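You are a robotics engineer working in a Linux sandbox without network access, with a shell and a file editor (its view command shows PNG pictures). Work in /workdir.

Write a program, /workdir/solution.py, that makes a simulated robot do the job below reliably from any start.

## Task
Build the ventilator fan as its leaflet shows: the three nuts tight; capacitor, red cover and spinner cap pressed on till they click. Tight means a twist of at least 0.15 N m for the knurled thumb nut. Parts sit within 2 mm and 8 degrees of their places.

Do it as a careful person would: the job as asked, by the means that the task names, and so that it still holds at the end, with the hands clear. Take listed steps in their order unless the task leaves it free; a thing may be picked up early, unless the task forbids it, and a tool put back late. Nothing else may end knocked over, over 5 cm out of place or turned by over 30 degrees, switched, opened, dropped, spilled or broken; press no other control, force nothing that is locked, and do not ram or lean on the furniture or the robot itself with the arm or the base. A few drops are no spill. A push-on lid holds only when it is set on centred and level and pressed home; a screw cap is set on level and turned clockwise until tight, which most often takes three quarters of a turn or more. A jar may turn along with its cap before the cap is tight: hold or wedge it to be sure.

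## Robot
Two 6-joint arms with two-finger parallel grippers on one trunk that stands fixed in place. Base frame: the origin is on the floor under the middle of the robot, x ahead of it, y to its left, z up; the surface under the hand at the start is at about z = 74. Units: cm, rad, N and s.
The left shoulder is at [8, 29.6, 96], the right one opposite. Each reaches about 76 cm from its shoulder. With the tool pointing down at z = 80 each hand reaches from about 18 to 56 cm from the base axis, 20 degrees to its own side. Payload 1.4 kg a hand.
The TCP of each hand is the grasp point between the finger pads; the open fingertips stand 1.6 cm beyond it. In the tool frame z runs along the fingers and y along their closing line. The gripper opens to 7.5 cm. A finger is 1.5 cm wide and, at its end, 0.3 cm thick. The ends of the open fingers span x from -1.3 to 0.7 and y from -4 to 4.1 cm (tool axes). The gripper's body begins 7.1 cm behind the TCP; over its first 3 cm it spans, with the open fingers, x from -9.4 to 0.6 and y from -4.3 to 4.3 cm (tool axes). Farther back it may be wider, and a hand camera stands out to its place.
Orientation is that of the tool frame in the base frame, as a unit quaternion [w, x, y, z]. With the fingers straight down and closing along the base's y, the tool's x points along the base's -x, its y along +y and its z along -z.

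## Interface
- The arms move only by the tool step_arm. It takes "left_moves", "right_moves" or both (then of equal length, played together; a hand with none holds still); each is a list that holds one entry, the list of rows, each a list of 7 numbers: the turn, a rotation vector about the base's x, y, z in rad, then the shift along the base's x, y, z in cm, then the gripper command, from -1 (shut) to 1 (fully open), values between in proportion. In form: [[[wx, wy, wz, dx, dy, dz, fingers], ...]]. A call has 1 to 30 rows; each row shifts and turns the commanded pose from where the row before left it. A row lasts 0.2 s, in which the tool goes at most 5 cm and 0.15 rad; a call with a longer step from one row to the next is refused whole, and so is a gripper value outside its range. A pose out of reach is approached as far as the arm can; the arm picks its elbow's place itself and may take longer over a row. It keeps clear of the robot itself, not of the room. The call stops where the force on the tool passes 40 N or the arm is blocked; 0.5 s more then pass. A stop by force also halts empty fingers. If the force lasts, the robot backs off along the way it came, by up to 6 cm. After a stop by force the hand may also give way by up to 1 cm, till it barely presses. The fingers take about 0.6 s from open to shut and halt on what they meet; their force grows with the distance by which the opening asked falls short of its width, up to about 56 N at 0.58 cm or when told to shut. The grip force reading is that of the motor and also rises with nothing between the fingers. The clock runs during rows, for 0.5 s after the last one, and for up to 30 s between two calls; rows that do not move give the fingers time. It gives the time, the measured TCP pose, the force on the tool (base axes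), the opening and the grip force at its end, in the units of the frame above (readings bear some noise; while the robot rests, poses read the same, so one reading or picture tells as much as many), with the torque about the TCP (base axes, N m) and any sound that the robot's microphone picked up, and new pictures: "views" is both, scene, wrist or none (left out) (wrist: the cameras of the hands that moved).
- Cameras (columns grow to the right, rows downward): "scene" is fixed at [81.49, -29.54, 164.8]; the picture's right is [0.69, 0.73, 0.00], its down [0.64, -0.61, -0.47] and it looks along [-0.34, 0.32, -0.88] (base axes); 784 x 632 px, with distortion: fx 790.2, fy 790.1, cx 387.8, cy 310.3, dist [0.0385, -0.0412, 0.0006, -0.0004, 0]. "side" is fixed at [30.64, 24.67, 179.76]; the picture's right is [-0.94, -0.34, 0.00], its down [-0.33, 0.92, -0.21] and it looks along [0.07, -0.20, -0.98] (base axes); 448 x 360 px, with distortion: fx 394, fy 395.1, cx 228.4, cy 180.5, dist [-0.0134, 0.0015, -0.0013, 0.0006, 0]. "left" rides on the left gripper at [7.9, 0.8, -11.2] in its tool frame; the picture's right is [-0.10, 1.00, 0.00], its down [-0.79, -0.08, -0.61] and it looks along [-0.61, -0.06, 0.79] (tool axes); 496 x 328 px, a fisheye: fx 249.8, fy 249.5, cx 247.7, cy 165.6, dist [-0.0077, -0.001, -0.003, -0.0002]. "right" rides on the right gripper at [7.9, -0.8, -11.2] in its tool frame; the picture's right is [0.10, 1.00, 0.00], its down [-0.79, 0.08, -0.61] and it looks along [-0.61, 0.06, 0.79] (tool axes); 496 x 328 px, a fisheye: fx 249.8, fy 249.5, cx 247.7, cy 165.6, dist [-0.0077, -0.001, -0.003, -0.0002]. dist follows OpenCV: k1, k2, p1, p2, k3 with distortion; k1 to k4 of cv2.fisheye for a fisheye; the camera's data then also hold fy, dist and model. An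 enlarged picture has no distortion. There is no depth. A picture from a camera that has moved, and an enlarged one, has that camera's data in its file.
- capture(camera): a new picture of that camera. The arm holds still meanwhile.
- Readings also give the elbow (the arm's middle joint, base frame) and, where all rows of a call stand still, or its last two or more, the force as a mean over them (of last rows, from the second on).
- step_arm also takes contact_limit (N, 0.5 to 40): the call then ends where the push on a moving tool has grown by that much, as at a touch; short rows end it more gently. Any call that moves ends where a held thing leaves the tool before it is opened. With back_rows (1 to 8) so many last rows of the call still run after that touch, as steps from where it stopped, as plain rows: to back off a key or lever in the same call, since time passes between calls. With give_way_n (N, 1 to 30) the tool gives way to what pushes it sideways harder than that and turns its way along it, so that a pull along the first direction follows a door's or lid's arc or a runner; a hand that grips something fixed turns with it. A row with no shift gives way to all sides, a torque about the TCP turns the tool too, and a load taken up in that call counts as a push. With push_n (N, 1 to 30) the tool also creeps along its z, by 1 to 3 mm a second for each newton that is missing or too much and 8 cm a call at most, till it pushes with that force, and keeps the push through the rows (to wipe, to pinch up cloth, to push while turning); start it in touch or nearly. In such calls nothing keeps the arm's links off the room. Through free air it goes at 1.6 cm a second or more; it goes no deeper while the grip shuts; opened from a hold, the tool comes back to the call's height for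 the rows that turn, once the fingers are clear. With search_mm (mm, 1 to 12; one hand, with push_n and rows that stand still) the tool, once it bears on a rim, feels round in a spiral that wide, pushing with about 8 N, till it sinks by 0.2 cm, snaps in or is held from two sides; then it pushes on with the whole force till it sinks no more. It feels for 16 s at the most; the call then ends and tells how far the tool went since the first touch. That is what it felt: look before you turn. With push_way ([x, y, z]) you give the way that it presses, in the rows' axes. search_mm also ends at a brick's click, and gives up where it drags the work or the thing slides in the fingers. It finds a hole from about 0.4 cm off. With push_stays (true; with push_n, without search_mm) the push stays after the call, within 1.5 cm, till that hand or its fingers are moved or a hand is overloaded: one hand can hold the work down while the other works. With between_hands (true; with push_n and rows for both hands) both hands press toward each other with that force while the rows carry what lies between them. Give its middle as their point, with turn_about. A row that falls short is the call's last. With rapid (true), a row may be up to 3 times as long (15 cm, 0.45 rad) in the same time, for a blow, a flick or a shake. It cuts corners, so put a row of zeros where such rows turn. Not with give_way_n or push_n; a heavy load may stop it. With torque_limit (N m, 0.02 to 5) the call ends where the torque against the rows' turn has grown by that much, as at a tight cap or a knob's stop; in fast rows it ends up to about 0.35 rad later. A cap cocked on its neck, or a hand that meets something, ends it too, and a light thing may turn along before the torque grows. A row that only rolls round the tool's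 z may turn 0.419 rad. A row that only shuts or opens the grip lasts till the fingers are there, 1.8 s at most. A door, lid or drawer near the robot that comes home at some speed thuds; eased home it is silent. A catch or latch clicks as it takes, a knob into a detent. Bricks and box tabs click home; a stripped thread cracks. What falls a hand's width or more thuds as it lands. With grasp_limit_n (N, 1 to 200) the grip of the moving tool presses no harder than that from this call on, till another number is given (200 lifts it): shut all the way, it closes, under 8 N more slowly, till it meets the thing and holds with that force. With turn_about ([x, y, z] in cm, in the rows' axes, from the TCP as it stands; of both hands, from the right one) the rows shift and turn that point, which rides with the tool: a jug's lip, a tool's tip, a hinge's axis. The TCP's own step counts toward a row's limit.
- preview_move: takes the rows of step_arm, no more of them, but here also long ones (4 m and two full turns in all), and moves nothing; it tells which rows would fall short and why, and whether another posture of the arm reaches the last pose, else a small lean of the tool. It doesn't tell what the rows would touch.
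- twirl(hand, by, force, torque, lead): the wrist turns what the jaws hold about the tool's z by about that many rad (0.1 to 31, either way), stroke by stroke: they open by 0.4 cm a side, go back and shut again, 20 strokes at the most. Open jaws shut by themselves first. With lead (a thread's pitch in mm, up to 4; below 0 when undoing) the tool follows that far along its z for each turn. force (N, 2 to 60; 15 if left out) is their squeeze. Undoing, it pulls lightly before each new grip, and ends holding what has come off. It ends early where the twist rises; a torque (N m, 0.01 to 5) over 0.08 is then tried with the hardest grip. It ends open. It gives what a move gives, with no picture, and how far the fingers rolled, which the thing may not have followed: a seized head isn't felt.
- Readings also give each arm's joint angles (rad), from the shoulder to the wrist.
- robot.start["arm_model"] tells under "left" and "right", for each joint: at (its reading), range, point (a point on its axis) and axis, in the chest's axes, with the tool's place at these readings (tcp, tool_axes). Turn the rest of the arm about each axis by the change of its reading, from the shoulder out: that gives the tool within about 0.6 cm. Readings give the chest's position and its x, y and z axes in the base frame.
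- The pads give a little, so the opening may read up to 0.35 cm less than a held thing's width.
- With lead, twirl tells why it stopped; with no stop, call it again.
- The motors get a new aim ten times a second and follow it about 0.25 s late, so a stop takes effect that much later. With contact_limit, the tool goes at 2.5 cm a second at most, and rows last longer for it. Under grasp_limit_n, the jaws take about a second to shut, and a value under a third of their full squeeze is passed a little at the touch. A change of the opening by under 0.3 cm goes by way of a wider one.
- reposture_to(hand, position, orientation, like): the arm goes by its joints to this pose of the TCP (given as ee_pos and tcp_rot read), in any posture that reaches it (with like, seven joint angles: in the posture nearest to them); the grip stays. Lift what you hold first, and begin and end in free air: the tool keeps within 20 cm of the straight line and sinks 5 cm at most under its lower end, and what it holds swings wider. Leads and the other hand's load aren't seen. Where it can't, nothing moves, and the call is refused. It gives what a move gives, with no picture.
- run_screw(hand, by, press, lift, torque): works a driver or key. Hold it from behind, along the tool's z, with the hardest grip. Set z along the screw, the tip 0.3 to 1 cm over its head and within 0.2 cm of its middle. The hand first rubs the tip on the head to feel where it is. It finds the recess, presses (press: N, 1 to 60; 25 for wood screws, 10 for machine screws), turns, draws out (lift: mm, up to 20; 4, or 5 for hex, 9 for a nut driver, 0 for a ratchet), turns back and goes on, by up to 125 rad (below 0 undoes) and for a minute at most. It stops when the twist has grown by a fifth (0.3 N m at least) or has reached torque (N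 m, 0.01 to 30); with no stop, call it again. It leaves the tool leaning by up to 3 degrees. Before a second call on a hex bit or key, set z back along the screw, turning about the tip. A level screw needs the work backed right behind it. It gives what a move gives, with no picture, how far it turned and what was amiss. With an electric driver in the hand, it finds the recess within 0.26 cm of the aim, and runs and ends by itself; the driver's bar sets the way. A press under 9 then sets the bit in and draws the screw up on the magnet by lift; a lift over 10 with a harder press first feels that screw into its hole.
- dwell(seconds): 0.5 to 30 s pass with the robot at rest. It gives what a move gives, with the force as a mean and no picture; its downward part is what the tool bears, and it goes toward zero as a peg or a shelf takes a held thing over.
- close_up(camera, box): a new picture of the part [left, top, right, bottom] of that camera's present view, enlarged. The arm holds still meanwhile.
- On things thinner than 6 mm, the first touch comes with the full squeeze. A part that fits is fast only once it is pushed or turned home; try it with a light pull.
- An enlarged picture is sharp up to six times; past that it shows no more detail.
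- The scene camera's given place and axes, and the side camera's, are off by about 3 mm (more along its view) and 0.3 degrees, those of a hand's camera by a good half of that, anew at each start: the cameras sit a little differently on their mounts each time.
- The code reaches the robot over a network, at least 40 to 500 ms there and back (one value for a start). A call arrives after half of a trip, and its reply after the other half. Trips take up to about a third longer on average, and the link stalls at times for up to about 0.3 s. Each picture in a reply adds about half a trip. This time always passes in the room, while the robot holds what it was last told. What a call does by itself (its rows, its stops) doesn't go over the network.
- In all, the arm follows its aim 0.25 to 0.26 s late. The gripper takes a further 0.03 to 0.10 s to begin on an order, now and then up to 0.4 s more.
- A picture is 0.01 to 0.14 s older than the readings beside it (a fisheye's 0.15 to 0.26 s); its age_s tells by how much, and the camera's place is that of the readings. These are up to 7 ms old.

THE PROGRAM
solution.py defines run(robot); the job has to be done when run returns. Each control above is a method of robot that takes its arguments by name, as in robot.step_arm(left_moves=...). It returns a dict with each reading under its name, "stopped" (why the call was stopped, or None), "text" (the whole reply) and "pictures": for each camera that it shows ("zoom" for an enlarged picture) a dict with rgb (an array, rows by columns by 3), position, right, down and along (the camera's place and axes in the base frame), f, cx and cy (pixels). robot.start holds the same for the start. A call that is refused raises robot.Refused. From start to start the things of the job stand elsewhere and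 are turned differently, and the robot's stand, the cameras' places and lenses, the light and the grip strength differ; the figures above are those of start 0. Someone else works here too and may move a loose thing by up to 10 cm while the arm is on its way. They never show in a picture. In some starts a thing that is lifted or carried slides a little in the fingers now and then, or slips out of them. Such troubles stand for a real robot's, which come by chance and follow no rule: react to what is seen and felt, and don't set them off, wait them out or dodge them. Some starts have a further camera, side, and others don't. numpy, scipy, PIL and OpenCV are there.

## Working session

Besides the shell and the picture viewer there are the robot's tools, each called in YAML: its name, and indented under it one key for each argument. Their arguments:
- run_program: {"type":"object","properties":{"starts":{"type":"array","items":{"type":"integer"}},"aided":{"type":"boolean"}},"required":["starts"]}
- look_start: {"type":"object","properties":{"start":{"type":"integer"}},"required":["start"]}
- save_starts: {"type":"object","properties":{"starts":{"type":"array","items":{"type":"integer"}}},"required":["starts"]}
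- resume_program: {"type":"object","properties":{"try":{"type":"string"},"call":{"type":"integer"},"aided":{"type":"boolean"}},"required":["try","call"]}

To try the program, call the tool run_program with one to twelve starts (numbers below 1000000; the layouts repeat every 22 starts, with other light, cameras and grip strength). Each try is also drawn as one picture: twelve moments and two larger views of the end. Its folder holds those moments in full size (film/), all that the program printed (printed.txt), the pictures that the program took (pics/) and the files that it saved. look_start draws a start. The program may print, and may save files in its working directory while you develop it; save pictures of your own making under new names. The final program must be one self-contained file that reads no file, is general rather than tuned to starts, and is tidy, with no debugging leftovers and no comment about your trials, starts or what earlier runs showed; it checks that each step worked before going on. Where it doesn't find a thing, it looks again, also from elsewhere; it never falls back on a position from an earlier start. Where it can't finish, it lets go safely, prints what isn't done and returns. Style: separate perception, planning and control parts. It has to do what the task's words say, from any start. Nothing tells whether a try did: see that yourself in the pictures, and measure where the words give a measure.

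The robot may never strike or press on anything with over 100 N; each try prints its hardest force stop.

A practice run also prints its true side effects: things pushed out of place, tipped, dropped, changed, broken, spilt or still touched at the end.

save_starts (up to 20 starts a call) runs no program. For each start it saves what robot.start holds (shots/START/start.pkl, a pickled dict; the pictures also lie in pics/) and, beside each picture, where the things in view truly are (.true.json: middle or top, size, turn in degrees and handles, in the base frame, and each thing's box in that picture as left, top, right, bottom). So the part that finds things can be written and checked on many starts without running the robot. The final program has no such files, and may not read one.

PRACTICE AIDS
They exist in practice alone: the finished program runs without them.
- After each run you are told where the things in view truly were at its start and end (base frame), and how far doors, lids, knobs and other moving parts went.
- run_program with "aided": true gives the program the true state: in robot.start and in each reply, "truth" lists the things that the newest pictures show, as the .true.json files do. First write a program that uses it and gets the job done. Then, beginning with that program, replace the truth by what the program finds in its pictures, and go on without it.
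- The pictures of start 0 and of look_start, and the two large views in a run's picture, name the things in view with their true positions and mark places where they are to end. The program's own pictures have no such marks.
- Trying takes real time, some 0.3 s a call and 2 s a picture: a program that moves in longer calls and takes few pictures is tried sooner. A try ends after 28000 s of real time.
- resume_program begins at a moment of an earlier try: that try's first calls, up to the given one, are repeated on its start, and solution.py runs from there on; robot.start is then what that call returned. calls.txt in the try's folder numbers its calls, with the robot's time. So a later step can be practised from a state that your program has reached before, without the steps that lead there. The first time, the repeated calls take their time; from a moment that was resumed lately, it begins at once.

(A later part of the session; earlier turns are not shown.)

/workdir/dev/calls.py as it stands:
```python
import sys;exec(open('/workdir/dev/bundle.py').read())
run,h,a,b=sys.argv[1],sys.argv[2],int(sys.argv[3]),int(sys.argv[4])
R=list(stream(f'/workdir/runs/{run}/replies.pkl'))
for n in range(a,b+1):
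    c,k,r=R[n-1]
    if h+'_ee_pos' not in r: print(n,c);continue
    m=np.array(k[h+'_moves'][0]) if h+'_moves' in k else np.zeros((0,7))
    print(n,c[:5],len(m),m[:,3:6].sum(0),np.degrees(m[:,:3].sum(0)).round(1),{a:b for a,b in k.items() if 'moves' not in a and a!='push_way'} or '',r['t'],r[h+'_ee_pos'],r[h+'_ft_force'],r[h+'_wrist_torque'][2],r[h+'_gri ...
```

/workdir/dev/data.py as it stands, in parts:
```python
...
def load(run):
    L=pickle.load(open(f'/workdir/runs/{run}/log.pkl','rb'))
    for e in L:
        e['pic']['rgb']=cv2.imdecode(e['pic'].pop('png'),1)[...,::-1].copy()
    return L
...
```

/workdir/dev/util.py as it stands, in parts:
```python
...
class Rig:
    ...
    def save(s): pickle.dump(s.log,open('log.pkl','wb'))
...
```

View /workdir/runs/021_start329/film.png

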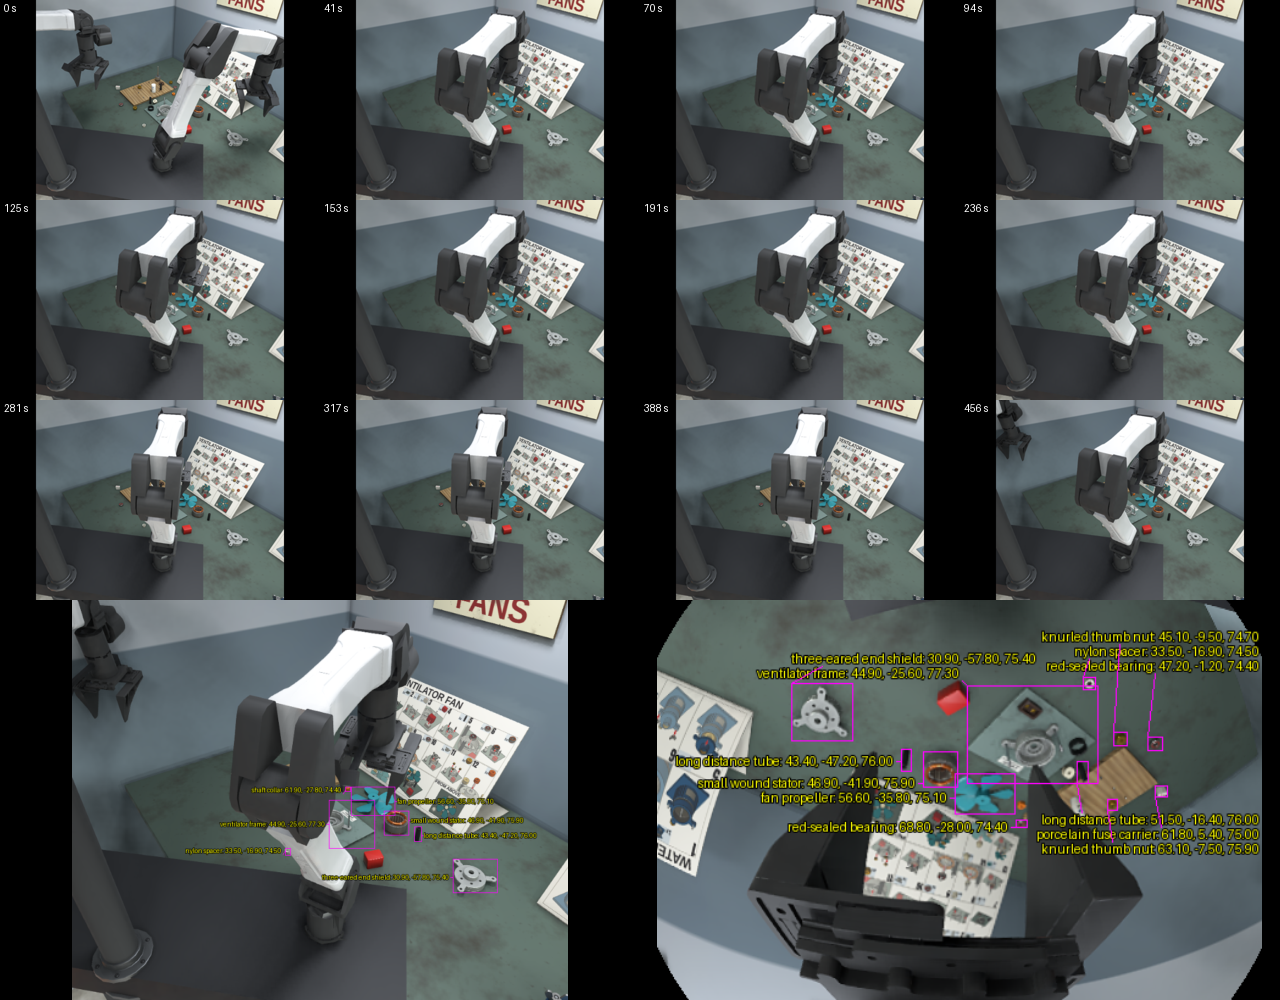

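```bash
cd /workdir && ls runs/021_start329/pics | head -30; cat src/g_finding.py
```

```text
000_left.json
000_left.png
000_right.json
000_right.png
000_scene.json
000_scene.png
000_side.json
000_side.png
004_scene.json
004_scene.png
005_zoom.json
005_zoom.png
006_zoom.json
006_zoom.png
007_zoom.json
007_zoom.png
008_zoom.json
008_zoom.png
009_zoom.json
009_zoom.png
010_zoom.json
010_zoom.png
011_zoom.json
011_zoom.png
012_zoom.json
012_zoom.png
013_zoom.json
013_zoom.png
017_zoom.json
017_zoom.png
# ======================================================================================
# Perception: finding things anywhere in a picture
# ======================================================================================

# For each material its brightness, redness and blueness against the table's, and how far they vary.
# Some have further looks: in glare, where they mirror the board or the wall, or from near by.
GLARE = (0.9, 0.06, 0.06), (0.2, 0.09, 0.09)
PALETTE = {
    "table": [((0.0, 0.005, 0.0), (0.2, 0.03, 0.03))],
    "plate": [((0.22, 0.0, 0.03), (0.3, 0.035, 0.03))],
    "wood": [((0.1, 0.36, -0.33), (0.35, 0.07, 0.09)), ((0.2, 0.27, -0.21), (0.35, 0.04, 0.04))],
    "grey": [((0.45, 0.1, 0.05), (0.35, 0.03, 0.035)), GLARE],
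    "steel": [((0.05, 0.11, 0.03), (0.5, 0.04, 0.05)), ((0.1, 0.2, -0.05), (0.3, 0.04, 0.05)), GLARE],
    "white": [((0.65, 0.12, 0.02), (0.33, 0.045, 0.055)), GLARE],
    "black": [((-0.9, 0.1, 0.03), (0.3, 0.08, 0.08)), ((-0.65, 0.3, -0.13), (0.22, 0.07, 0.08)),
              ((-0.45, 0.06, 0.08), (0.13, 0.03, 0.03))],
    "brown": [((-0.45, 0.3, -0.04), (0.35, 0.08, 0.08))],
    "red": [((-0.15, 1.05, 0.03), (0.4, 0.33, 0.09))],
    "copper": [((-0.15, 0.62, -0.45), (0.4, 0.13, 0.17))],
    "orange": [((-0.05, 0.66, -0.68), (0.4, 0.1, 0.18))],
    "brass": [((-0.2, 0.3, -0.77), (0.4, 0.07, 0.17))],
    "teal": [((0.12, -0.62, 0.13), (0.35, 0.18, 0.06))],
}


def stitched(whole, tiles, zoom=2.7):
    """One enlarged picture from tiles, each brought to the exposure of the whole picture."""
    size = tuple(int(zoom * side) for side in whole["rgb"].shape[1::-1])
    result = {**whole, "rgb": cv2.resize(whole["rgb"], size)}
    result.update({key: zoom * whole[key] for key in ("f", "cx", "cy")})
    for tile in tiles:
        def mapping(target):
            scale = target["f"] / tile["f"]
            return np.array([[scale, 0, target["cx"] - scale * tile["cx"]],
                             [0, scale, target["cy"] - scale * tile["cy"]]])
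        same = cv2.warpAffine(whole["rgb"], mapping(whole), tile["rgb"].shape[1::-1], flags=cv2.WARP_INVERSE_MAP)
        pair = np.array([image[::6, ::6].reshape(-1, 3) for image in (same, tile["rgb"])], float)
        pair = pair[:, ((pair > 25) & (pair < 235)).all((0, 2))]
        gain = np.median(pair[0] / pair[1], 0) if pair.size else np.ones(3)
        cv2.warpAffine(cv2.transform(tile["rgb"], np.diag(gain)), mapping(result), size, result["rgb"],
                       cv2.INTER_LINEAR, cv2.BORDER_TRANSPARENT)
    return result


def pixel_grid(low, high, count):
    return np.stack(np.meshgrid(*np.linspace(low, high, count).T), -1).reshape(-1, 2)


UPRIGHT, LYING, SLANTING = [0], [0, 90, 180], [30, 60, 120, 150]


def attitudes(kind, tilts):
    """The turns that a thing may have at these tilts, in steps fine enough for a fit to start from."""
    stride = np.clip(0.6 / max(kind.radius, kind.height / 2), 0.1, 0.5)
    for tilt in tilts:
        if tilt % 180 == 0:
            spins, yaws = [0], np.arange(0, max(kind.period, stride), stride)
        else:
            spins, yaws = [0, np.pi / 2] if kind.period else [0], np.arange(0, 2 * np.pi, stride)
        if tilt <= 90 or not kind.two_ended:
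            for spin, yaw in itertools.product(spins, yaws):
                yield rot(yaw * EZ) @ rot(np.radians(tilt) * EX) @ rot(spin * EZ)


class Finder:
    """Looks for things in one view: first for patches of their colour, then for their edges.

    For a hand's view, hand is the gripper. That camera also sees things from their shaded side.
    """

    def __init__(self, view, room, hand=None):
        self.view, self.room, self.hiding = view, room, [hand] if hand else []
        self.latitude = np.float32([2.0, 1.2, 1.2] if hand else [1, 1, 1])
        self.scale = view.scale(view.at_height(view.size / 2, TABLE))
        self.shrink = min(1.0, 9 / self.scale)
        small = cv2.resize(view.rgb, None, fx=self.shrink, fy=self.shrink, interpolation=cv2.INTER_AREA)
        self.hues = cv2.transform(np.log(small + np.float32(12)), np.array([[1 / 3] * 3, [1, -1, 0], [0, -1, 1]]))
        self.hues -= self.table_hue()
        self.hues[..., 0] -= self.lighting()
        self.likenesses = {}

    def sample(self, image, pixels):
        places = np.clip((pixels + 0.5) * self.shrink, 0, np.array(image.shape[1::-1]) - 1).astype(int)
        return image[places[:, 1], places[:, 0]]

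    def known(self, rays):
        """Distance along each ray to the known thing that it meets first, and the colour there."""
        depth, colours = np.full(len(rays), np.inf), np.full(len(rays), "table", object)
        for body in self.room.things + self.hiding:
            distance, colour = body.cast(self.view.eye, rays)
            nearer = distance < depth
            depth[nearer], colours[nearer] = distance[nearer], colour[nearer]
        return depth, colours

    def table_hue(self):
        """The table's hue at each pixel. Over the whole scene the light's colour changes evenly."""
        pixels = pixel_grid([0, 0], self.view.size - 1, 70)
        places, colours = self.view.at_height(pixels, TABLE), self.known(self.view.rays(pixels))[1]
        table = (colours == "table") & self.room.holds(places) & (self.room.local(places)[:, 1] < WALL)
        chosen = table if table.sum() > 300 else np.isin(colours, ["table", "plate", "wood"])
        hues = self.sample(self.hues, pixels[chosen]) - [PALETTE[colour][-1][0] for colour in colours[chosen]]
        terms = np.column_stack([np.ones(len(hues)), pixels[chosen] / self.view.size - 0.5])
        trend = np.vstack([np.median(hues, 0), np.zeros((2, 3))])
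        for _ in range(1 if self.hiding else 8):
            misfit = np.abs(hues - terms @ trend)[:, 1:].max(1)
            typical = misfit <= np.median(misfit)
            trend[0] += np.median((hues - terms @ trend)[typical], 0)
            if not self.hiding:
                trend[:, 1:] = np.linalg.lstsq(terms[typical], hues[typical, 1:])[0]
        corners = np.array([[[1, x, y] for x in (-0.5, 0.5)] for y in (-0.5, 0.5)]) @ trend
        return np.linspace(*np.linspace(*corners.swapaxes(0, 1), self.hues.shape[1], axis=1), len(self.hues))

    def lighting(self):
        """How much brighter than elsewhere the table is round each pixel."""
        coarse = cv2.resize(self.hues, None, fx=0.125, fy=0.125, interpolation=cv2.INTER_NEAREST)
        table = np.float32((np.abs(coarse) < [0.7, 0.05, 0.04]).all(-1))
        total, weight = (cv2.GaussianBlur(image, (0, 0), 3.0) for image in (table * coarse[..., 0], table))
        return cv2.resize(total / (weight + 0.02), self.hues.shape[1::-1])

    def likeness(self, colour):
        """From 0 to 1 for each pixel: how much it looks like a material."""
        if colour not in self.likenesses:
            self.likenesses[colour] = self.compare_with(colour)
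        return self.likenesses[colour]

    def compare_with(self, colour):
        if colour == "hole":
            around = cv2.morphologyEx(self.hues[..., 0], cv2.MORPH_CLOSE, np.ones((9, 9)))
            return np.clip(1.4 * cv2.blur((around - self.hues[..., 0]) * (around > 0.3), (3, 3)), 0, 1)
        if colour in ("print", "blank"):
            white = cv2.morphologyEx(self.likeness("white"), cv2.MORPH_CLOSE, np.ones((5, 5)))
            ink = cv2.morphologyEx(self.hues[..., 0], cv2.MORPH_BLACKHAT, np.ones((5, 5))) > 0.12
            inked = np.minimum(6 * cv2.GaussianBlur(cv2.erode(white, np.ones((3, 3))) * ink, (0, 0), 2.0), 1)
            return white * (0.3 + 0.7 * (inked if colour == "print" else 1 - inked))
        latitude = 1 if colour in ("table", "plate") else self.latitude
        misses = np.min([np.square((self.hues - middle) / (tolerance * latitude)).sum(-1)
                         for middle, tolerance in np.float32(PALETTE[colour])], 0)
        likeness = 1 / (1 + (misses / 5) ** 3)
        return likeness if colour in ("table", "plate") else likeness * (1 - self.likeness("table"))

    def patches(self, kind, count):
        """The pixels at which the patches most like a kind's lie."""
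        colour, width, height = kind.patch
        coarse = min(1.0, 8 / (width * self.scale * self.shrink))
        likeness = cv2.resize(self.likeness(colour), None, fx=coarse, fy=coarse, interpolation=cv2.INTER_AREA)
        size = width * self.scale * self.shrink * coarse
        blobs = cv2.GaussianBlur(likeness, (0, 0), 0.33 * size) - cv2.GaussianBlur(likeness, (0, 0), 0.8 * size)
        rows, columns = np.nonzero((blobs >= cv2.dilate(blobs, np.ones((5, 5)))) & (blobs > 0.04))
        pixels = (np.stack([columns, rows], 1)[np.argsort(-blobs[rows, columns])] + 0.5) / (coarse * self.shrink) - 0.5
        pixels = pixels[self.room.holds(self.view.at_height(pixels, TABLE + height), 1.5)]
        return [pixel for pixel in pixels if not self.explained(pixel, kind) and self.on_table(pixel, width)][:count]

    def explained(self, pixel, kind):
        """Whether most of a patch's colour belongs to things that are known already."""
        colour, width, _ = kind.patch
        pixels = pixel_grid(pixel - 0.45 * width * self.scale, pixel + 0.45 * width * self.scale, 7)
        likeness = self.sample(self.likeness(colour), pixels)
        colours = self.known(self.view.rays(pixels))[1]
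        return likeness @ np.isin(colours, ["table", "wood", "plate", "brown"]) < 0.4 * likeness.sum()

    def on_table(self, pixel, width):
        """Whether a patch has the table or the board round it, as the leaflet's drawings have not."""
        angles = np.linspace(0, 2 * np.pi, 40)[:, None]
        ring = pixel + (0.6 * width + 1.5) * self.scale * np.hstack([np.cos(angles), np.sin(angles)])
        grounds = [self.sample(self.likeness(colour), ring) for colour in ("table", "wood", "plate")]
        return np.max(grounds, 0).mean() > 0.25

    def colour_score(self, thing):
        """From 0 to 1: how well the picture shows the colours that a thing would have."""
        corners = self.view.project(thing.outline())
        pixels = pixel_grid(corners.min(0), corners.max(0), 22)
        pixels = pixels[self.view.shows(pixels)]
        rays = self.view.rays(pixels)
        depth, colours = thing.cast(self.view.eye, rays)
        colours[depth >= self.known(rays)[0]] = ""
        shown = [(self.sample(self.likeness(colour), pixels[colours == colour])) for colour in set(colours) - {""}]
        return sum(v.mean() * len(v) ** 0.5 for v in shown) / (sum(len(v) ** 0.5 for v in shown) + 1e-9)

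    def spill(self, thing):
        """From 0 to 1: how much of a thing's colour shows close round it, as it would round a part of a larger one."""
        corners = self.view.project(thing.outline())
        hull = corners[ConvexHull(corners).vertices]
        rim = strung(np.vstack([hull, hull[0]]), 3)
        ring = rim + 0.3 * self.view.scale(thing.middle) * unit(rim - rim.mean(0))
        return self.sample(self.likeness(thing.kind.patch[0]), ring).mean()

    def right_end_up(self, thing):
        """Whether a spinner cap shows its dark bore just when it is thought to stand on its head."""
        if thing.kind is not CAP or abs(thing.at[2, 2]) < 0.8:
            return True
        on_head = thing.at[2, 2] < 0
        top = carry(thing.at, pixel_grid([-0.5, -0.5], [0.5, 0.5], 11) @ [EX, EY] + EZ * (0 if on_head else CAP.height))
        return on_head == (self.sample(self.likeness("hole"), self.view.project(top)).max() > 0.5)

    def starts(self, kind, pixel, turn):
        """The poses with this turn in which a thing would rest with its patch at a pixel."""
        patch, foot = turn[:, 2] * kind.patch[2], (kind.outline @ turn[2]).min()
        for level in {self.room.support(self.view.at_height(pixel, TABLE + z)) for z in (0, 2, 4)}:
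            yield pose(turn, self.view.at_height(pixel, level - foot + patch[2]) - patch)

    def steadiness(self, thing):
        """From 0 to 1: how likely a thing is to lie so. It needs something under it, and room."""
        corners = thing.outline()
        lowest = corners[corners[:, 2] < corners[:, 2].min() + 0.15].mean(0)
        gap = min([other.distance(np.vstack([corners, thing.middle])).min() for other in self.room.things] + [9])
        afloat = min(abs(level - lowest[2]) for level in self.room.levels(lowest, 0.3)) > 0.45
        on_leaflet = any(footprint_distance(other, thing.middle[None]) < 0.2 for other in self.room.of_kind(LEAFLET))
        if afloat or on_leaflet or gap < -0.4 or not self.room.holds(thing.middle):
            return 0.0
        propped = gap < 0.6 and lowest[2] < TABLE + 0.4 and thing.kind.height < 2 * thing.kind.radius
        lying = abs(thing.tilt - np.pi / 2) < 0.12
        likelihood = 1.0 if thing.tilt < 0.1 else 0.8 if lying else 0.7 if propped or thing.tilt > 3.04 else 0.5
        return likelihood ** (0.55 if self.hiding else 1) / (1 + (min(gap, 0) / 0.5) ** 2)

    def best_pose(self, kind, pixel, tilts):
        """The likeliest pose of a thing at a patch, and its merit."""
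        scale = self.view.scale(self.view.at_height(pixel, TABLE))
        leeway = 0.5 + 0.15 * max(kind.patch[1], 1.5 * kind.height)
        view = self.view.around(pixel, (np.hypot(kind.radius, kind.height) + 0.5 + leeway) * scale, 360)
        reach = leeway * scale * view.f / self.view.f
        others = [body for body in self.room.things if self.near(body, pixel, kind)] + self.hiding
        guesses = []
        for turn in attitudes(kind, tilts):
            for at in self.starts(kind, pixel, turn):
                edges = Edges(view, Body(kind.solids, at), others)
                if len(edges.points) > 8:
                    (score, shift), = edges.best_shifts(at, reach)
                    middle = carry(at, kind.middle)
                    at = shifted(at, view.at_height(view.project(middle) + shift, middle[2]) - middle)
                    guesses.append((score * edges.share ** 0.3, Thing(kind, at)))
        guesses = sorted(guesses, key=lambda guess: -guess[0])[:24]
        guesses = sorted(guesses, key=lambda guess: -guess[0] * self.colour_score(guess[1]))
        best, best_merit = None, 0.0
        for _, thing in guesses[:3 if len(tilts) == 1 else 6]:
            for radius in (8, 3):
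                fit = fit_pose(view, thing, resting_spread(thing), others, radius)
                thing.at = fit.at
            merit = fit.score / kind.contrast * fit.share ** 0.3 * self.colour_score(thing) * self.steadiness(thing)
            merit *= 1 if self.right_end_up(thing) else 0.4
            if merit > best_merit and (tilts is not SLANTING or abs(wrap(thing.tilt, np.pi / 2)) > 0.2):
                best, best_merit = thing, merit
        return best, best_merit

    def near(self, thing, pixel, kind):
        away = thing.middle - self.view.eye
        size = sum(np.hypot(k.radius, k.height) for k in (kind, thing.kind))
        return norm(np.cross(away, self.view.rays(pixel))) < size

    def rival(self, thing):
        """The pose on the other side of the board's edge that would look the same, if there is one."""
        foot = thing.outline()[:, 2].min()
        for level in self.room.levels(thing.middle, 2):
            middle = self.view.at_height(self.view.project(thing.middle), thing.middle[2] + level - foot)
            other = Thing(thing.kind, shifted(thing.at, middle - thing.middle))
            if abs(level - foot) > 0.6 and self.steadiness(other):
                return other.at
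        return None

    def likeliest_kind(self, thing, kinds):
        """Which of some kinds of the same colour a thing is. It stays what it was unless another is clearly better."""
        def merit(kind):
            pixels = sorted(self.patches(kind, 4), key=lambda pixel: norm(pixel - self.view.project(thing.middle)))
            seen, merit = self.best_pose(kind, pixels[0], LYING) if pixels else (None, 0.0)
            there = seen and norm(seen.middle - thing.middle) < 2.5
            merit = merit * (1 - self.spill(seen)) if there else 0.0
            return max(1.3 * merit, 0.3) if kind is thing.kind else merit
        return max(kinds, key=merit)

    def find(self, wanted, least, spare, *tilts):
        """Adds to the room the missing things of the wanted kinds that show with at least this merit."""
        wanted = [kind for kind in self.room.missing() if kind in wanted]
        finds = [(*self.best_pose(kind, pixel, group), pixel) for kind in dict.fromkeys(wanted)
                 for pixel in self.patches(kind, wanted.count(kind) + spare) for group in tilts]
        for thing, merit, pixel in sorted(finds, key=lambda find: -find[1]):
            if merit < least or thing.kind not in wanted or self.room.is_ruled_out(thing):
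                continue
            if not self.explained(pixel, thing.kind) and self.steadiness(thing):
                wanted.remove(thing.kind)
                thing.rival = self.rival(thing) if thing.kind.radius < 4 else None
                if self.hiding:
                    unclear = merit < 0.45 or abs(wrap(thing.tilt, np.pi / 2)) > 0.2
                else:
                    unclear = merit < 0.3 or thing.tilt > 0.1 or thing.kind in (CAP, ROTOR) or thing.rival is not None
                thing.doubtful = unclear and thing.kind is not BOARD
                self.room.things.append(thing)

    def find_surroundings(self):
        """The leaflet stands behind the board and to its right, square to the table."""
        board, = self.room.of_kind(BOARD)
        at = upright(*board.at[:2, 3], TABLE, wrap(yaw_of(board.at), np.pi)) @ pose(None, (20, -25, 0))
        view = self.view.around(self.view.project(carry(at, LEAFLET.middle)), 45 * self.scale, 500)
        fit = search_pose(view, Body(LEAFLET.solids, at), spread_of([2.5, 3.5, 0.05], [0.002, 0.002, 0.03], at[:3, :3]))
        at = fit.at if fit.score > 0.2 else at
        self.room.things.append(Thing(LEAFLET, at))
        self.room.workplace = upright(*board.at[:2, 3], TABLE, yaw_of(at))

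    def find_missing(self, kinds=tuple(KIT)):
        """Large things first, as they hide others; then clear cases before faint and slanting ones."""
        kinds = set(kinds)
        self.find(kinds & {BOARD, FRAME}, 0.15, 7, UPRIGHT)
        if self.room.of_kind(BOARD) and not self.room.of_kind(LEAFLET):
            self.find_surroundings()
        parts = kinds - {BOARD, FRAME}
        self.find(parts & {PROPELLER, SHIELD, STATOR}, 0.25, 2, UPRIGHT)
        if self.hiding:
            self.find(parts, 0.18, 4, LYING, SLANTING)
        else:
            self.find(parts - {FUSE, CAP}, 0.33, 10, UPRIGHT)
            self.find(parts, 0.18, 9, LYING)
            self.find(parts, 0.16, 1, SLANTING)


def frame_in_scene(view, frame, error):
    """The pose at which the scene camera shows the frame, if that is about so far from where it is thought."""
    view = view.around(view.project(frame.middle), (14 + 3 * error) * view.scale(frame.middle), 500)
    spread = spread_of([error, error, 0.05], [0.002, 0.002, 0.04])
    solids = [Body(part.solids, part.at) for part in frame.fitted if error < 2]
    fits = [search_pose(view, Body(frame.solids, frame.at @ upright(0, 0, 0, yaw)), spread, solids)
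            for yaw in ([0] if error < 2 else degrees(-60, 60, 6))]
    fit = max(fits, key=lambda fit: fit.score)
    return fit.at if fit.score > 0.15 else None
```

```bash
cd /workdir && python - <<'E'
from PIL import Image
a=Image.open('runs/021_start329/pics/000_scene.png');b=Image.open('runs/021_start329/pics/004_scene.png')
c=Image.open('runs/021_start329/pics/000_left.png');d=Image.open('runs/021_start329/pics/000_right.png')
im=Image.new('RGB',(1300,524+328));im.paste(a.resize((650,524)),(0,0));im.paste(b.resize((650,524)),(650,0));im.paste(c,(0,524));im.paste(d,(650,524));im.save('v/a.jpg')
E
cat runs/021_start329/pics/000_scene.json; for k in $(seq 0 21); do python - <<E
import json
j=json.load(open('/workdir/shots/$k/pics/000_scene.json'));print($k,j['position'],j.get('along'),j.get('f'))
E
done; ls runs | grep -E "start(21|43|65|87|109|131|153|175|197|219|241|263|285|307)$"
```

```text
{"position": [-38.01, -35.78, 145.36], "right": [0.1689, -0.9856, 0.0], "down": [-0.5798, -0.0993, -0.8087], "along": [0.7971, 0.1366, -0.5882], "f": 671.0, "cx": 387.8, "cy": 310.3, "fy": 670.9, "dist": [0.0385, -0.0412, 0.0006, -0.0004, 0], "model": "radial", "age_s": 0.055}0 [81.49, -29.54, 164.8] [-0.3415, 0.323, -0.8827] 790.2
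1 [61.0, -106.6, 166.74] [-0.1089, 0.7392, -0.6646] 850.1
2 [19.56, -72.0, 145.96] [0.3118, 0.7091, -0.6325] 707.6
3 [64.82, -60.36, 156.72] [-0.1641, 0.543, -0.8235] 724.2
4 [78.21, 31.45, 164.91] [-0.3733, -0.3591, -0.8554] 619.3
5 [73.29, -62.9, 153.56] [-0.284, 0.6142, -0.7363] 687.1
6 [79.52, -73.24, 135.07] [-0.3855, 0.7264, -0.569] 743.1
7 [72.9, -59.43, 158.62] [-0.244, 0.5138, -0.8225] 638.9
8 [3.22, -78.72, 137.53] [0.3575, 0.751, -0.5552] 708.6
9 [32.16, -73.94, 141.56] [0.1985, 0.7504, -0.6305] 809.6
10 [52.51, -67.42, 141.16] [-0.0888, 0.7602, -0.6436] 650.2
11 [43.18, -64.9, 159.45] [0.0021, 0.5926, -0.8055] 646.6
12 [81.16, -52.12, 147.85] [-0.3705, 0.5954, -0.7129] 655.8
13 [80.18, -51.9, 158.05] [-0.3103, 0.4852, -0.8175] 648.5
14 [57.36, -63.87, 155.47] [-0.121, 0.5843, -0.8025] 703.7
15 [-1.16, -105.06, 162.73] [0.2971, 0.7475, -0.5942] 850.1
16 [67.36, -85.79, 182.29] [-0.1519, 0.6142, -0.7744] 850.1
17 [77.81, -94.83, 166.53] [-0.2252, 0.7054, -0.6721] 850.1
18 [30.9, -58.72, 164.1] [0.1199, 0.5402, -0.8329] 745.1
19 [82.71, 28.31, 159.87] [-0.363, -0.3834, -0.8493] 727.3
20 [74.51, -69.97, 139.89] [-0.2762, 0.751, -0.5998] 783.9
21 [2.37, -3.72, 150.52] [0.593, -0.3167, -0.7403] 385.9
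018_start285
020_start307
```

View /workdir/v/a.jpg

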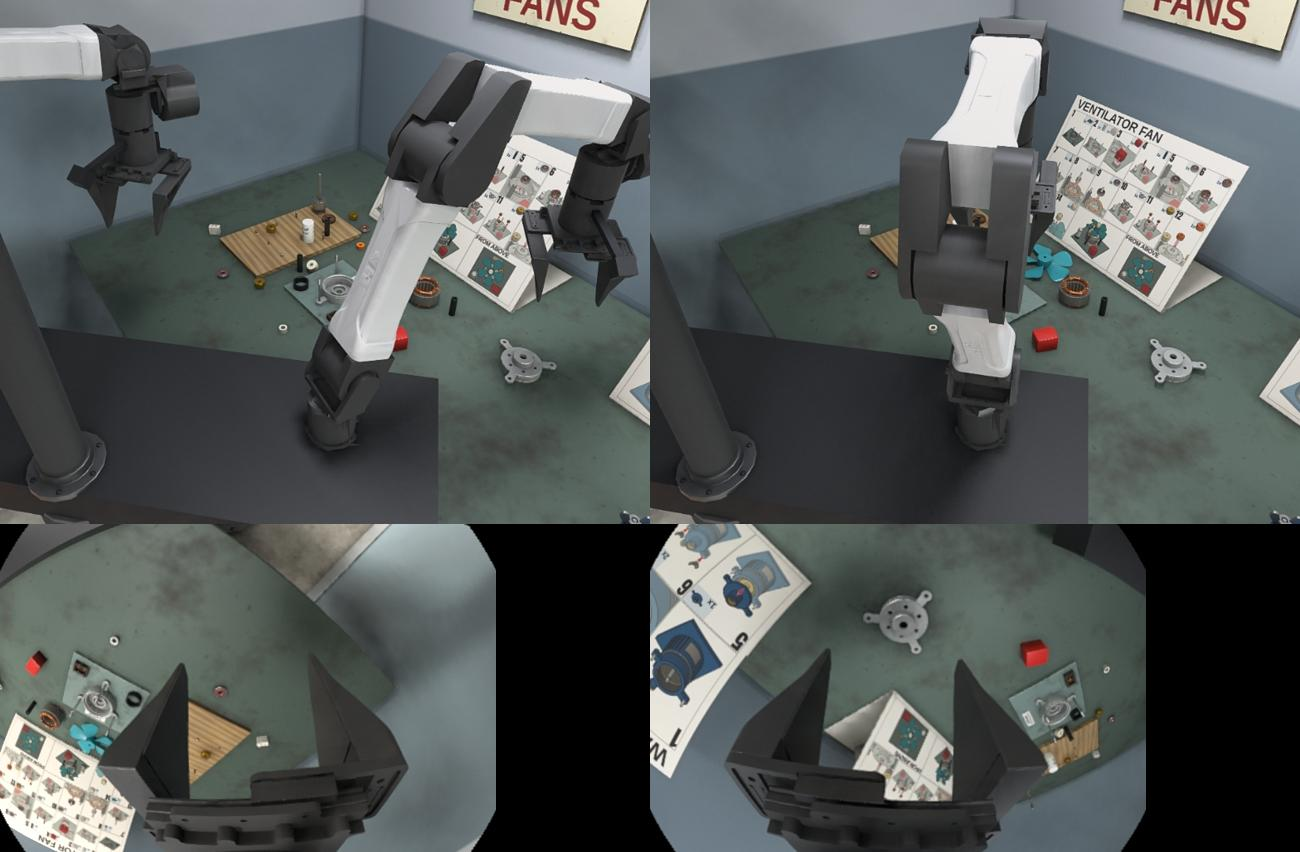

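```bash
cd /workdir && grep -n "slipped" runs/021_start321/trace.txt | head -2; awk '/take Fitting . stator/{f=1} f{print; n++} n>60{exit}' runs/021_start321/trace.txt | cut -c1-200; cat dev/see2.py
```

```text
269:380 573   SETBACK the stator slipped out of the fingers
367 552  take Fitting R stator[ 24.7 -16.5  74. ] cost 2.3 tilt0 w6.0 o6.6
370 558   fit stator s0.42 sh1.00 d [ 0.14  0.22 -0.04] [-0.   0.1 -0. ] chi1
376 565   close_in 6 [-0.02 -0.01 -0.01] 0.2
379 569   fit stator s0.16 sh0.92 d [ 0.02 -0.47 -0.36] [ 1.3 -0.4  0. ] chi14
379 569   fit stator s0.41 sh0.92 d [-0.02 -0.03 -1.54] [ 1.7 -0.6 -0. ] chi10
379 569  held w5.11 [-0.01  0.05  1.58  0.01 -0.01 -0.  ]
379 569  set_in Fitting R stator[ 24.6 -16.4  75.5] cost 1.7 tilt0 w6.0 o7.0
380 573   !! step_arm stopped in row 14 (right hand): the held thing left the tool; the commanded pose is now the measured one
380 573   SETBACK the stator slipped out of the fingers
380 573 recover 
381 574  find_frame False
381 574 fit
381 574  survey
392 577   fit frame s0.32 sh0.82 d [ 0.28 -0.56 -0.01] [-0.  -0.  -0.9] chi1
392 577  room leaflet[73.5 -8.  74. ] propeller[65.8 -5.4 74. ] shield[ 51.4 -37.4  74. ] spacer[63.2  3.5 74. ] collar[25.1 -4.7 74. ] nut[57.1  7.2 75.2] nut[53.9 25.8 74. ] nut[42.  14.6 75.2] bear
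392 577  sweep [stator]
392 577   hover [30.26 -2.08 74.  ] 28
394 584   search R [30.26 -2.08 74.  ] 12 [stator] -> []
394 584   hover [30.26 15.92 74.  ] 28
397 591   search L [30.26 15.92 74.  ] 12 [stator] -> []
397 591   hover [49.26 -2.07 74.  ] 28
400 598   search R [49.26 -2.07 74.  ] 12 [stator] -> []
400 598   hover [ 30.27 -21.08  74.  ] 28
402 602   search R [ 30.27 -21.08  74.  ] 12 [stator] -> []
402 602   hover [49.26 15.93 74.  ] 28
405 608   search L [49.26 15.93 74.  ] 12 [stator] -> []
405 608   hover [ 49.27 -21.07  74.  ] 28
408 618   search R [ 49.27 -21.07  74.  ] 12 [stator] -> []
408 618   hover [30.25 32.92 74.  ] 28
411 623   search L [30.25 32.92 74.  ] 12 [stator] -> []
411 623   hover [68.26 -2.07 74.  ] 28
414 630   search R [68.26 -2.07 74.  ] 12 [stator] -> []
414 630   hover [49.25 32.93 74.  ] 28
417 637   search L [49.25 32.93 74.  ] 12 [stator] -> []
417 637   hover [ 30.28 -40.08  74.  ] 28
420 643   search R [ 30.28 -40.08  74.  ] 12 [stator] -> []
420 643   hover [68.26 15.93 74.  ] 28
423 649   search L [68.26 15.93 74.  ] 12 [stator] -> []
423 649   hover [ 68.27 -21.07  74.  ] 28
426 658   search R [ 68.27 -21.07  74.  ] 12 [stator] -> []
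426 658   hover [ 49.28 -40.07  74.  ] 28
428 660   search R [ 49.28 -40.07  74.  ] 12 [stator] -> []
428 660   hover [68.25 32.93 74.  ] 28
431 667   search L [68.25 32.93 74.  ] 12 [stator] -> []
431 667   hover [ 68.28 -40.07  74.  ] 28
434 675   search R [ 68.28 -40.07  74.  ] 12 [stator] -> []
434 675  SETBACK the stator is not to be found
434 675 recover 
435 677  find_frame False
435 677 fit
435 677  survey
446 681   fit frame s0.32 sh0.82 d [ 0.28 -0.57 -0.01] [-0.  -0.  -0.9] chi1
446 681  room leaflet[73.5 -8.  74. ] propeller[65.8 -5.4 74. ] shield[ 51.4 -37.4  74. ] spacer[63.2  3.5 74. ] collar[25.1 -4.7 74. ] nut[57.1  7.2 75.2] nut[53.9 25.8 74. ] nut[42.  14.6 75.2] bear
446 681  sweep [stator]
446 681   hover [30.26 -2.08 74.  ] 28
448 687   search R [30.26 -2.08 74.  ] 12 [stator] -> []
448 687   hover [30.26 15.92 74.  ] 28
451 694   search L [30.26 15.92 74.  ] 12 [stator] -> []
451 694   hover [49.26 -2.07 74.  ] 28
454 702   search R [49.26 -2.07 74.  ] 12 [stator] -> []
454 702   hover [ 30.27 -21.08  74.  ] 28
exec(open('/workdir/dev/see.py').read().split("if __name__")[0])
ims=[];labs=[]
for a in sys.argv[2:]:
    run,ns=a.split(':');run=[r for r in sorted(os.listdir('/workdir/runs')) if r.endswith('_start'+run)][-1];P=picfiles(run)
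    for n in ns.split(','): ims.append(cv2.imread(P[int(n)])[...,::-1]);labs.append(run.split('start')[1]+':'+n)
cols=int(sys.argv[1]);sheet(ims,'see',cols,1280//cols,labs)
```

View /workdir/runs/021_start321/film.png

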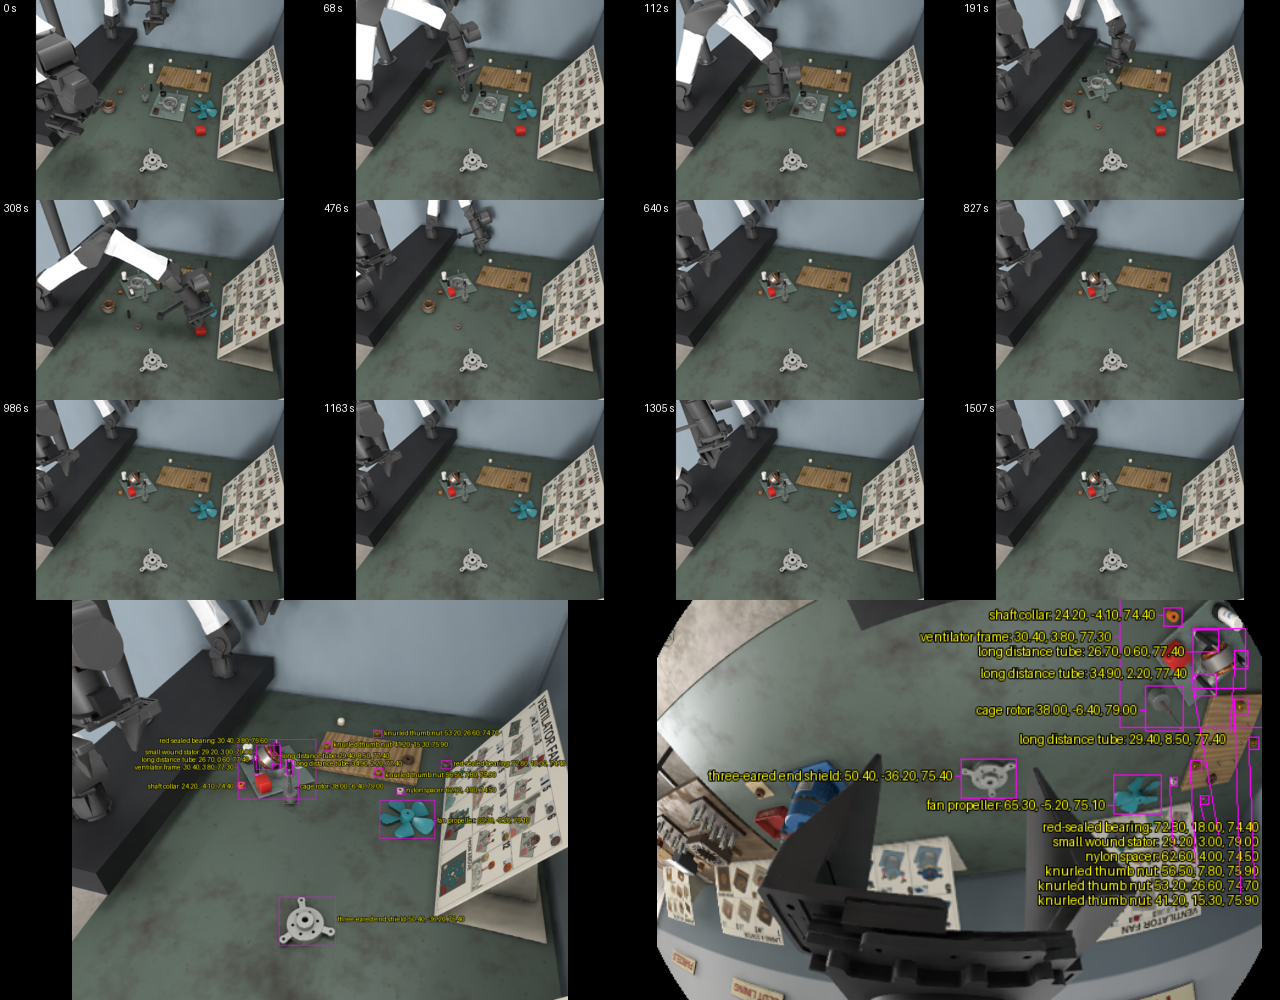

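```bash
cd /workdir && python dev/calls.py 021_start321 right 374 382 2>&1 | cut -c1-220; grep -h "slipped\|does not lie right" runs/01[0-9]_*/trace.txt runs/02*/trace.txt -H | grep SETBACK | cut -c1-150; echo; for f in runs/01[6-9]_*/trace.txt runs/02*/trace.txt; do awk -v f=$f '/held w/{ s=$0; gsub(/[\[\]]/," ",s); n=split(s,a," "); x=a[5];y=a[6];z=a[7]; r=sqrt(a[8]^2+a[9]^2+a[10]^2); if (x*x+y*y+z*z>0.25||r>0.2) print f, prev, $0} /take /{prev=$4" "$5" "$6}' $f; done | cut -c6-200; python dev/see2.py 4 321:378,393,394,396
```

```text
374 step_ 3 [-0.04 -0.09 -0.46] [-0.  0. -0.]  563.0 [24.35, -16.43, 78.1] [-0.1, 0.0, 1.3] -0.02 6.96 
375 step_ 3 [ 0.   -0.   -0.48] [-0.  0. -0.]  564.2 [24.37, -16.39, 77.56] [-0.2, 0.8, 3.5] 0.04 6.96 
376 step_ 3 [-0.    0.   -0.41] [-0.  0.  0.]  565.4 [24.41, -16.37, 77.18] [-0.3, -0.1, 0.9] -0.02 6.96 
377 step_ 2 [0. 0. 0.] [0. 0. 0.]  567.1 [24.37, -16.41, 77.16] [-0.1, 0.2, 0.4] -0.02 5.92 
378 step_ 3 [0.13 0.08 1.93] [-0.  -0.3  0. ]  568.9 [24.32, -16.46, 78.69] [-1.1, -1.1, -0.8] 0.07 5.11 
379 close_up
380 step_ 19 [ 6.63 19.85  5.47] [ 0.6 -1.2 -9.1]  573.1 [31.07, -0.16, 89.05] [1.4, 1.6, -0.5] 0.0 0.0 stopped in row 14 (right hand): the held thing left the tool; the commanded pose is now the measured one
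381 step_ 3 [ 0.   -0.01  1.71] [-0.  0. -0.]  574.3 [30.98, -0.32, 90.66] [1.1, 0.5, -0.4] 0.02 0.0 
382 step_ 12 [-12.37 -22.77  13.6 ] [  7.9  -8.5 -38. ]  577.3 [18.88, -23.07, 104.77] [0.7, 1.0, 1.5] -0.03 0.0 
runs/010_start22/trace.txt:286 402   SETBACK the rotor does not lie right in the fingers
runs/010_start88/trace.txt:37 56  SETBACK the frame does not lie right in the fingers
runs/013_start140/trace.txt:471 643   SETBACK the end shield slipped out of the fingers
runs/015_start166/trace.txt:180 311  SETBACK the fuse carrier does not lie right in the fingers
runs/016_start232/trace.txt:638 1154   SETBACK the end shield slipped out of the fingers
runs/018_start285/trace.txt:403 731   SETBACK the rotor does not lie right in the fingers
runs/020_start288/trace.txt:660 1116   SETBACK the end shield slipped out of the fingers
runs/021_start321/trace.txt:380 573   SETBACK the stator slipped out of the fingers

016_start220/trace.txt Fitting L spacer[37.5 318 492  held w1.37 [-0.29 -0.    0.42  0.    0.02 -0.  ]
016_start221/trace.txt Fitting L rotor[38.7 428 706  held w0.67 [ 0.32 -0.14  1.16  0.   -0.   -0.  ]
016_start222/trace.txt Errand L spacer[71.9 432 645  held w1.35 [-0.58 -0.1  -0.02 -0.01 -0.02  0.01]
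016_start224/trace.txt Fitting L carrier[27.9 113 169  held w2.28 [-0.04  0.43  0.36 -0.04 -0.    0.  ]
016_start224/trace.txt Fitting R tube[ 291 416  held w1.06 [ 0.02  0.   -0.56 -0.    0.    0.  ]
016_start232/trace.txt Errand R capacitor[ 135 281  held w2.40 [-0.02 -0.34  0.37  0.01  0.    0.03]
018_start268/trace.txt Fitting R stator[ 349 618  held w5.14 [-0.06 -0.07  1.3   0.01  0.01  0.  ]
020_start297/trace.txt Errand L tube[66.3 311 506  held w0.94 [-0.11  0.03 -0.65  0.01 -0.04 -0.  ]
020_start298/trace.txt Fitting L nut[45.3 714 1279  held w2.04 [-0.03  0.01  0.54  0.    0.    0.  ]
020_start306/trace.txt Fitting L cover[ 174 264  held w3.80 [-0.02  0.18 -0.57 -0.01 -0.01  0.  ]
021_start321/trace.txt Fitting R stator[ 379 569  held w5.11 [-0.01  0.05  1.58  0.01 -0.01 -0.  ]
021_start322/trace.txt Fitting R cover[ 166 340  held w3.80 [ 0.08  0.51 -0.32  0.01 -0.02  0.01]Traceback (most recent call last):
  File "/workdir/dev/see2.py", line 5, in <module>
    for n in ns.split(','): ims.append(cv2.imread(P[int(n)])[...,::-1]);labs.append(run.split('start')[1]+':'+n)
                                                  ~^^^^^^^^
KeyError: 378
```

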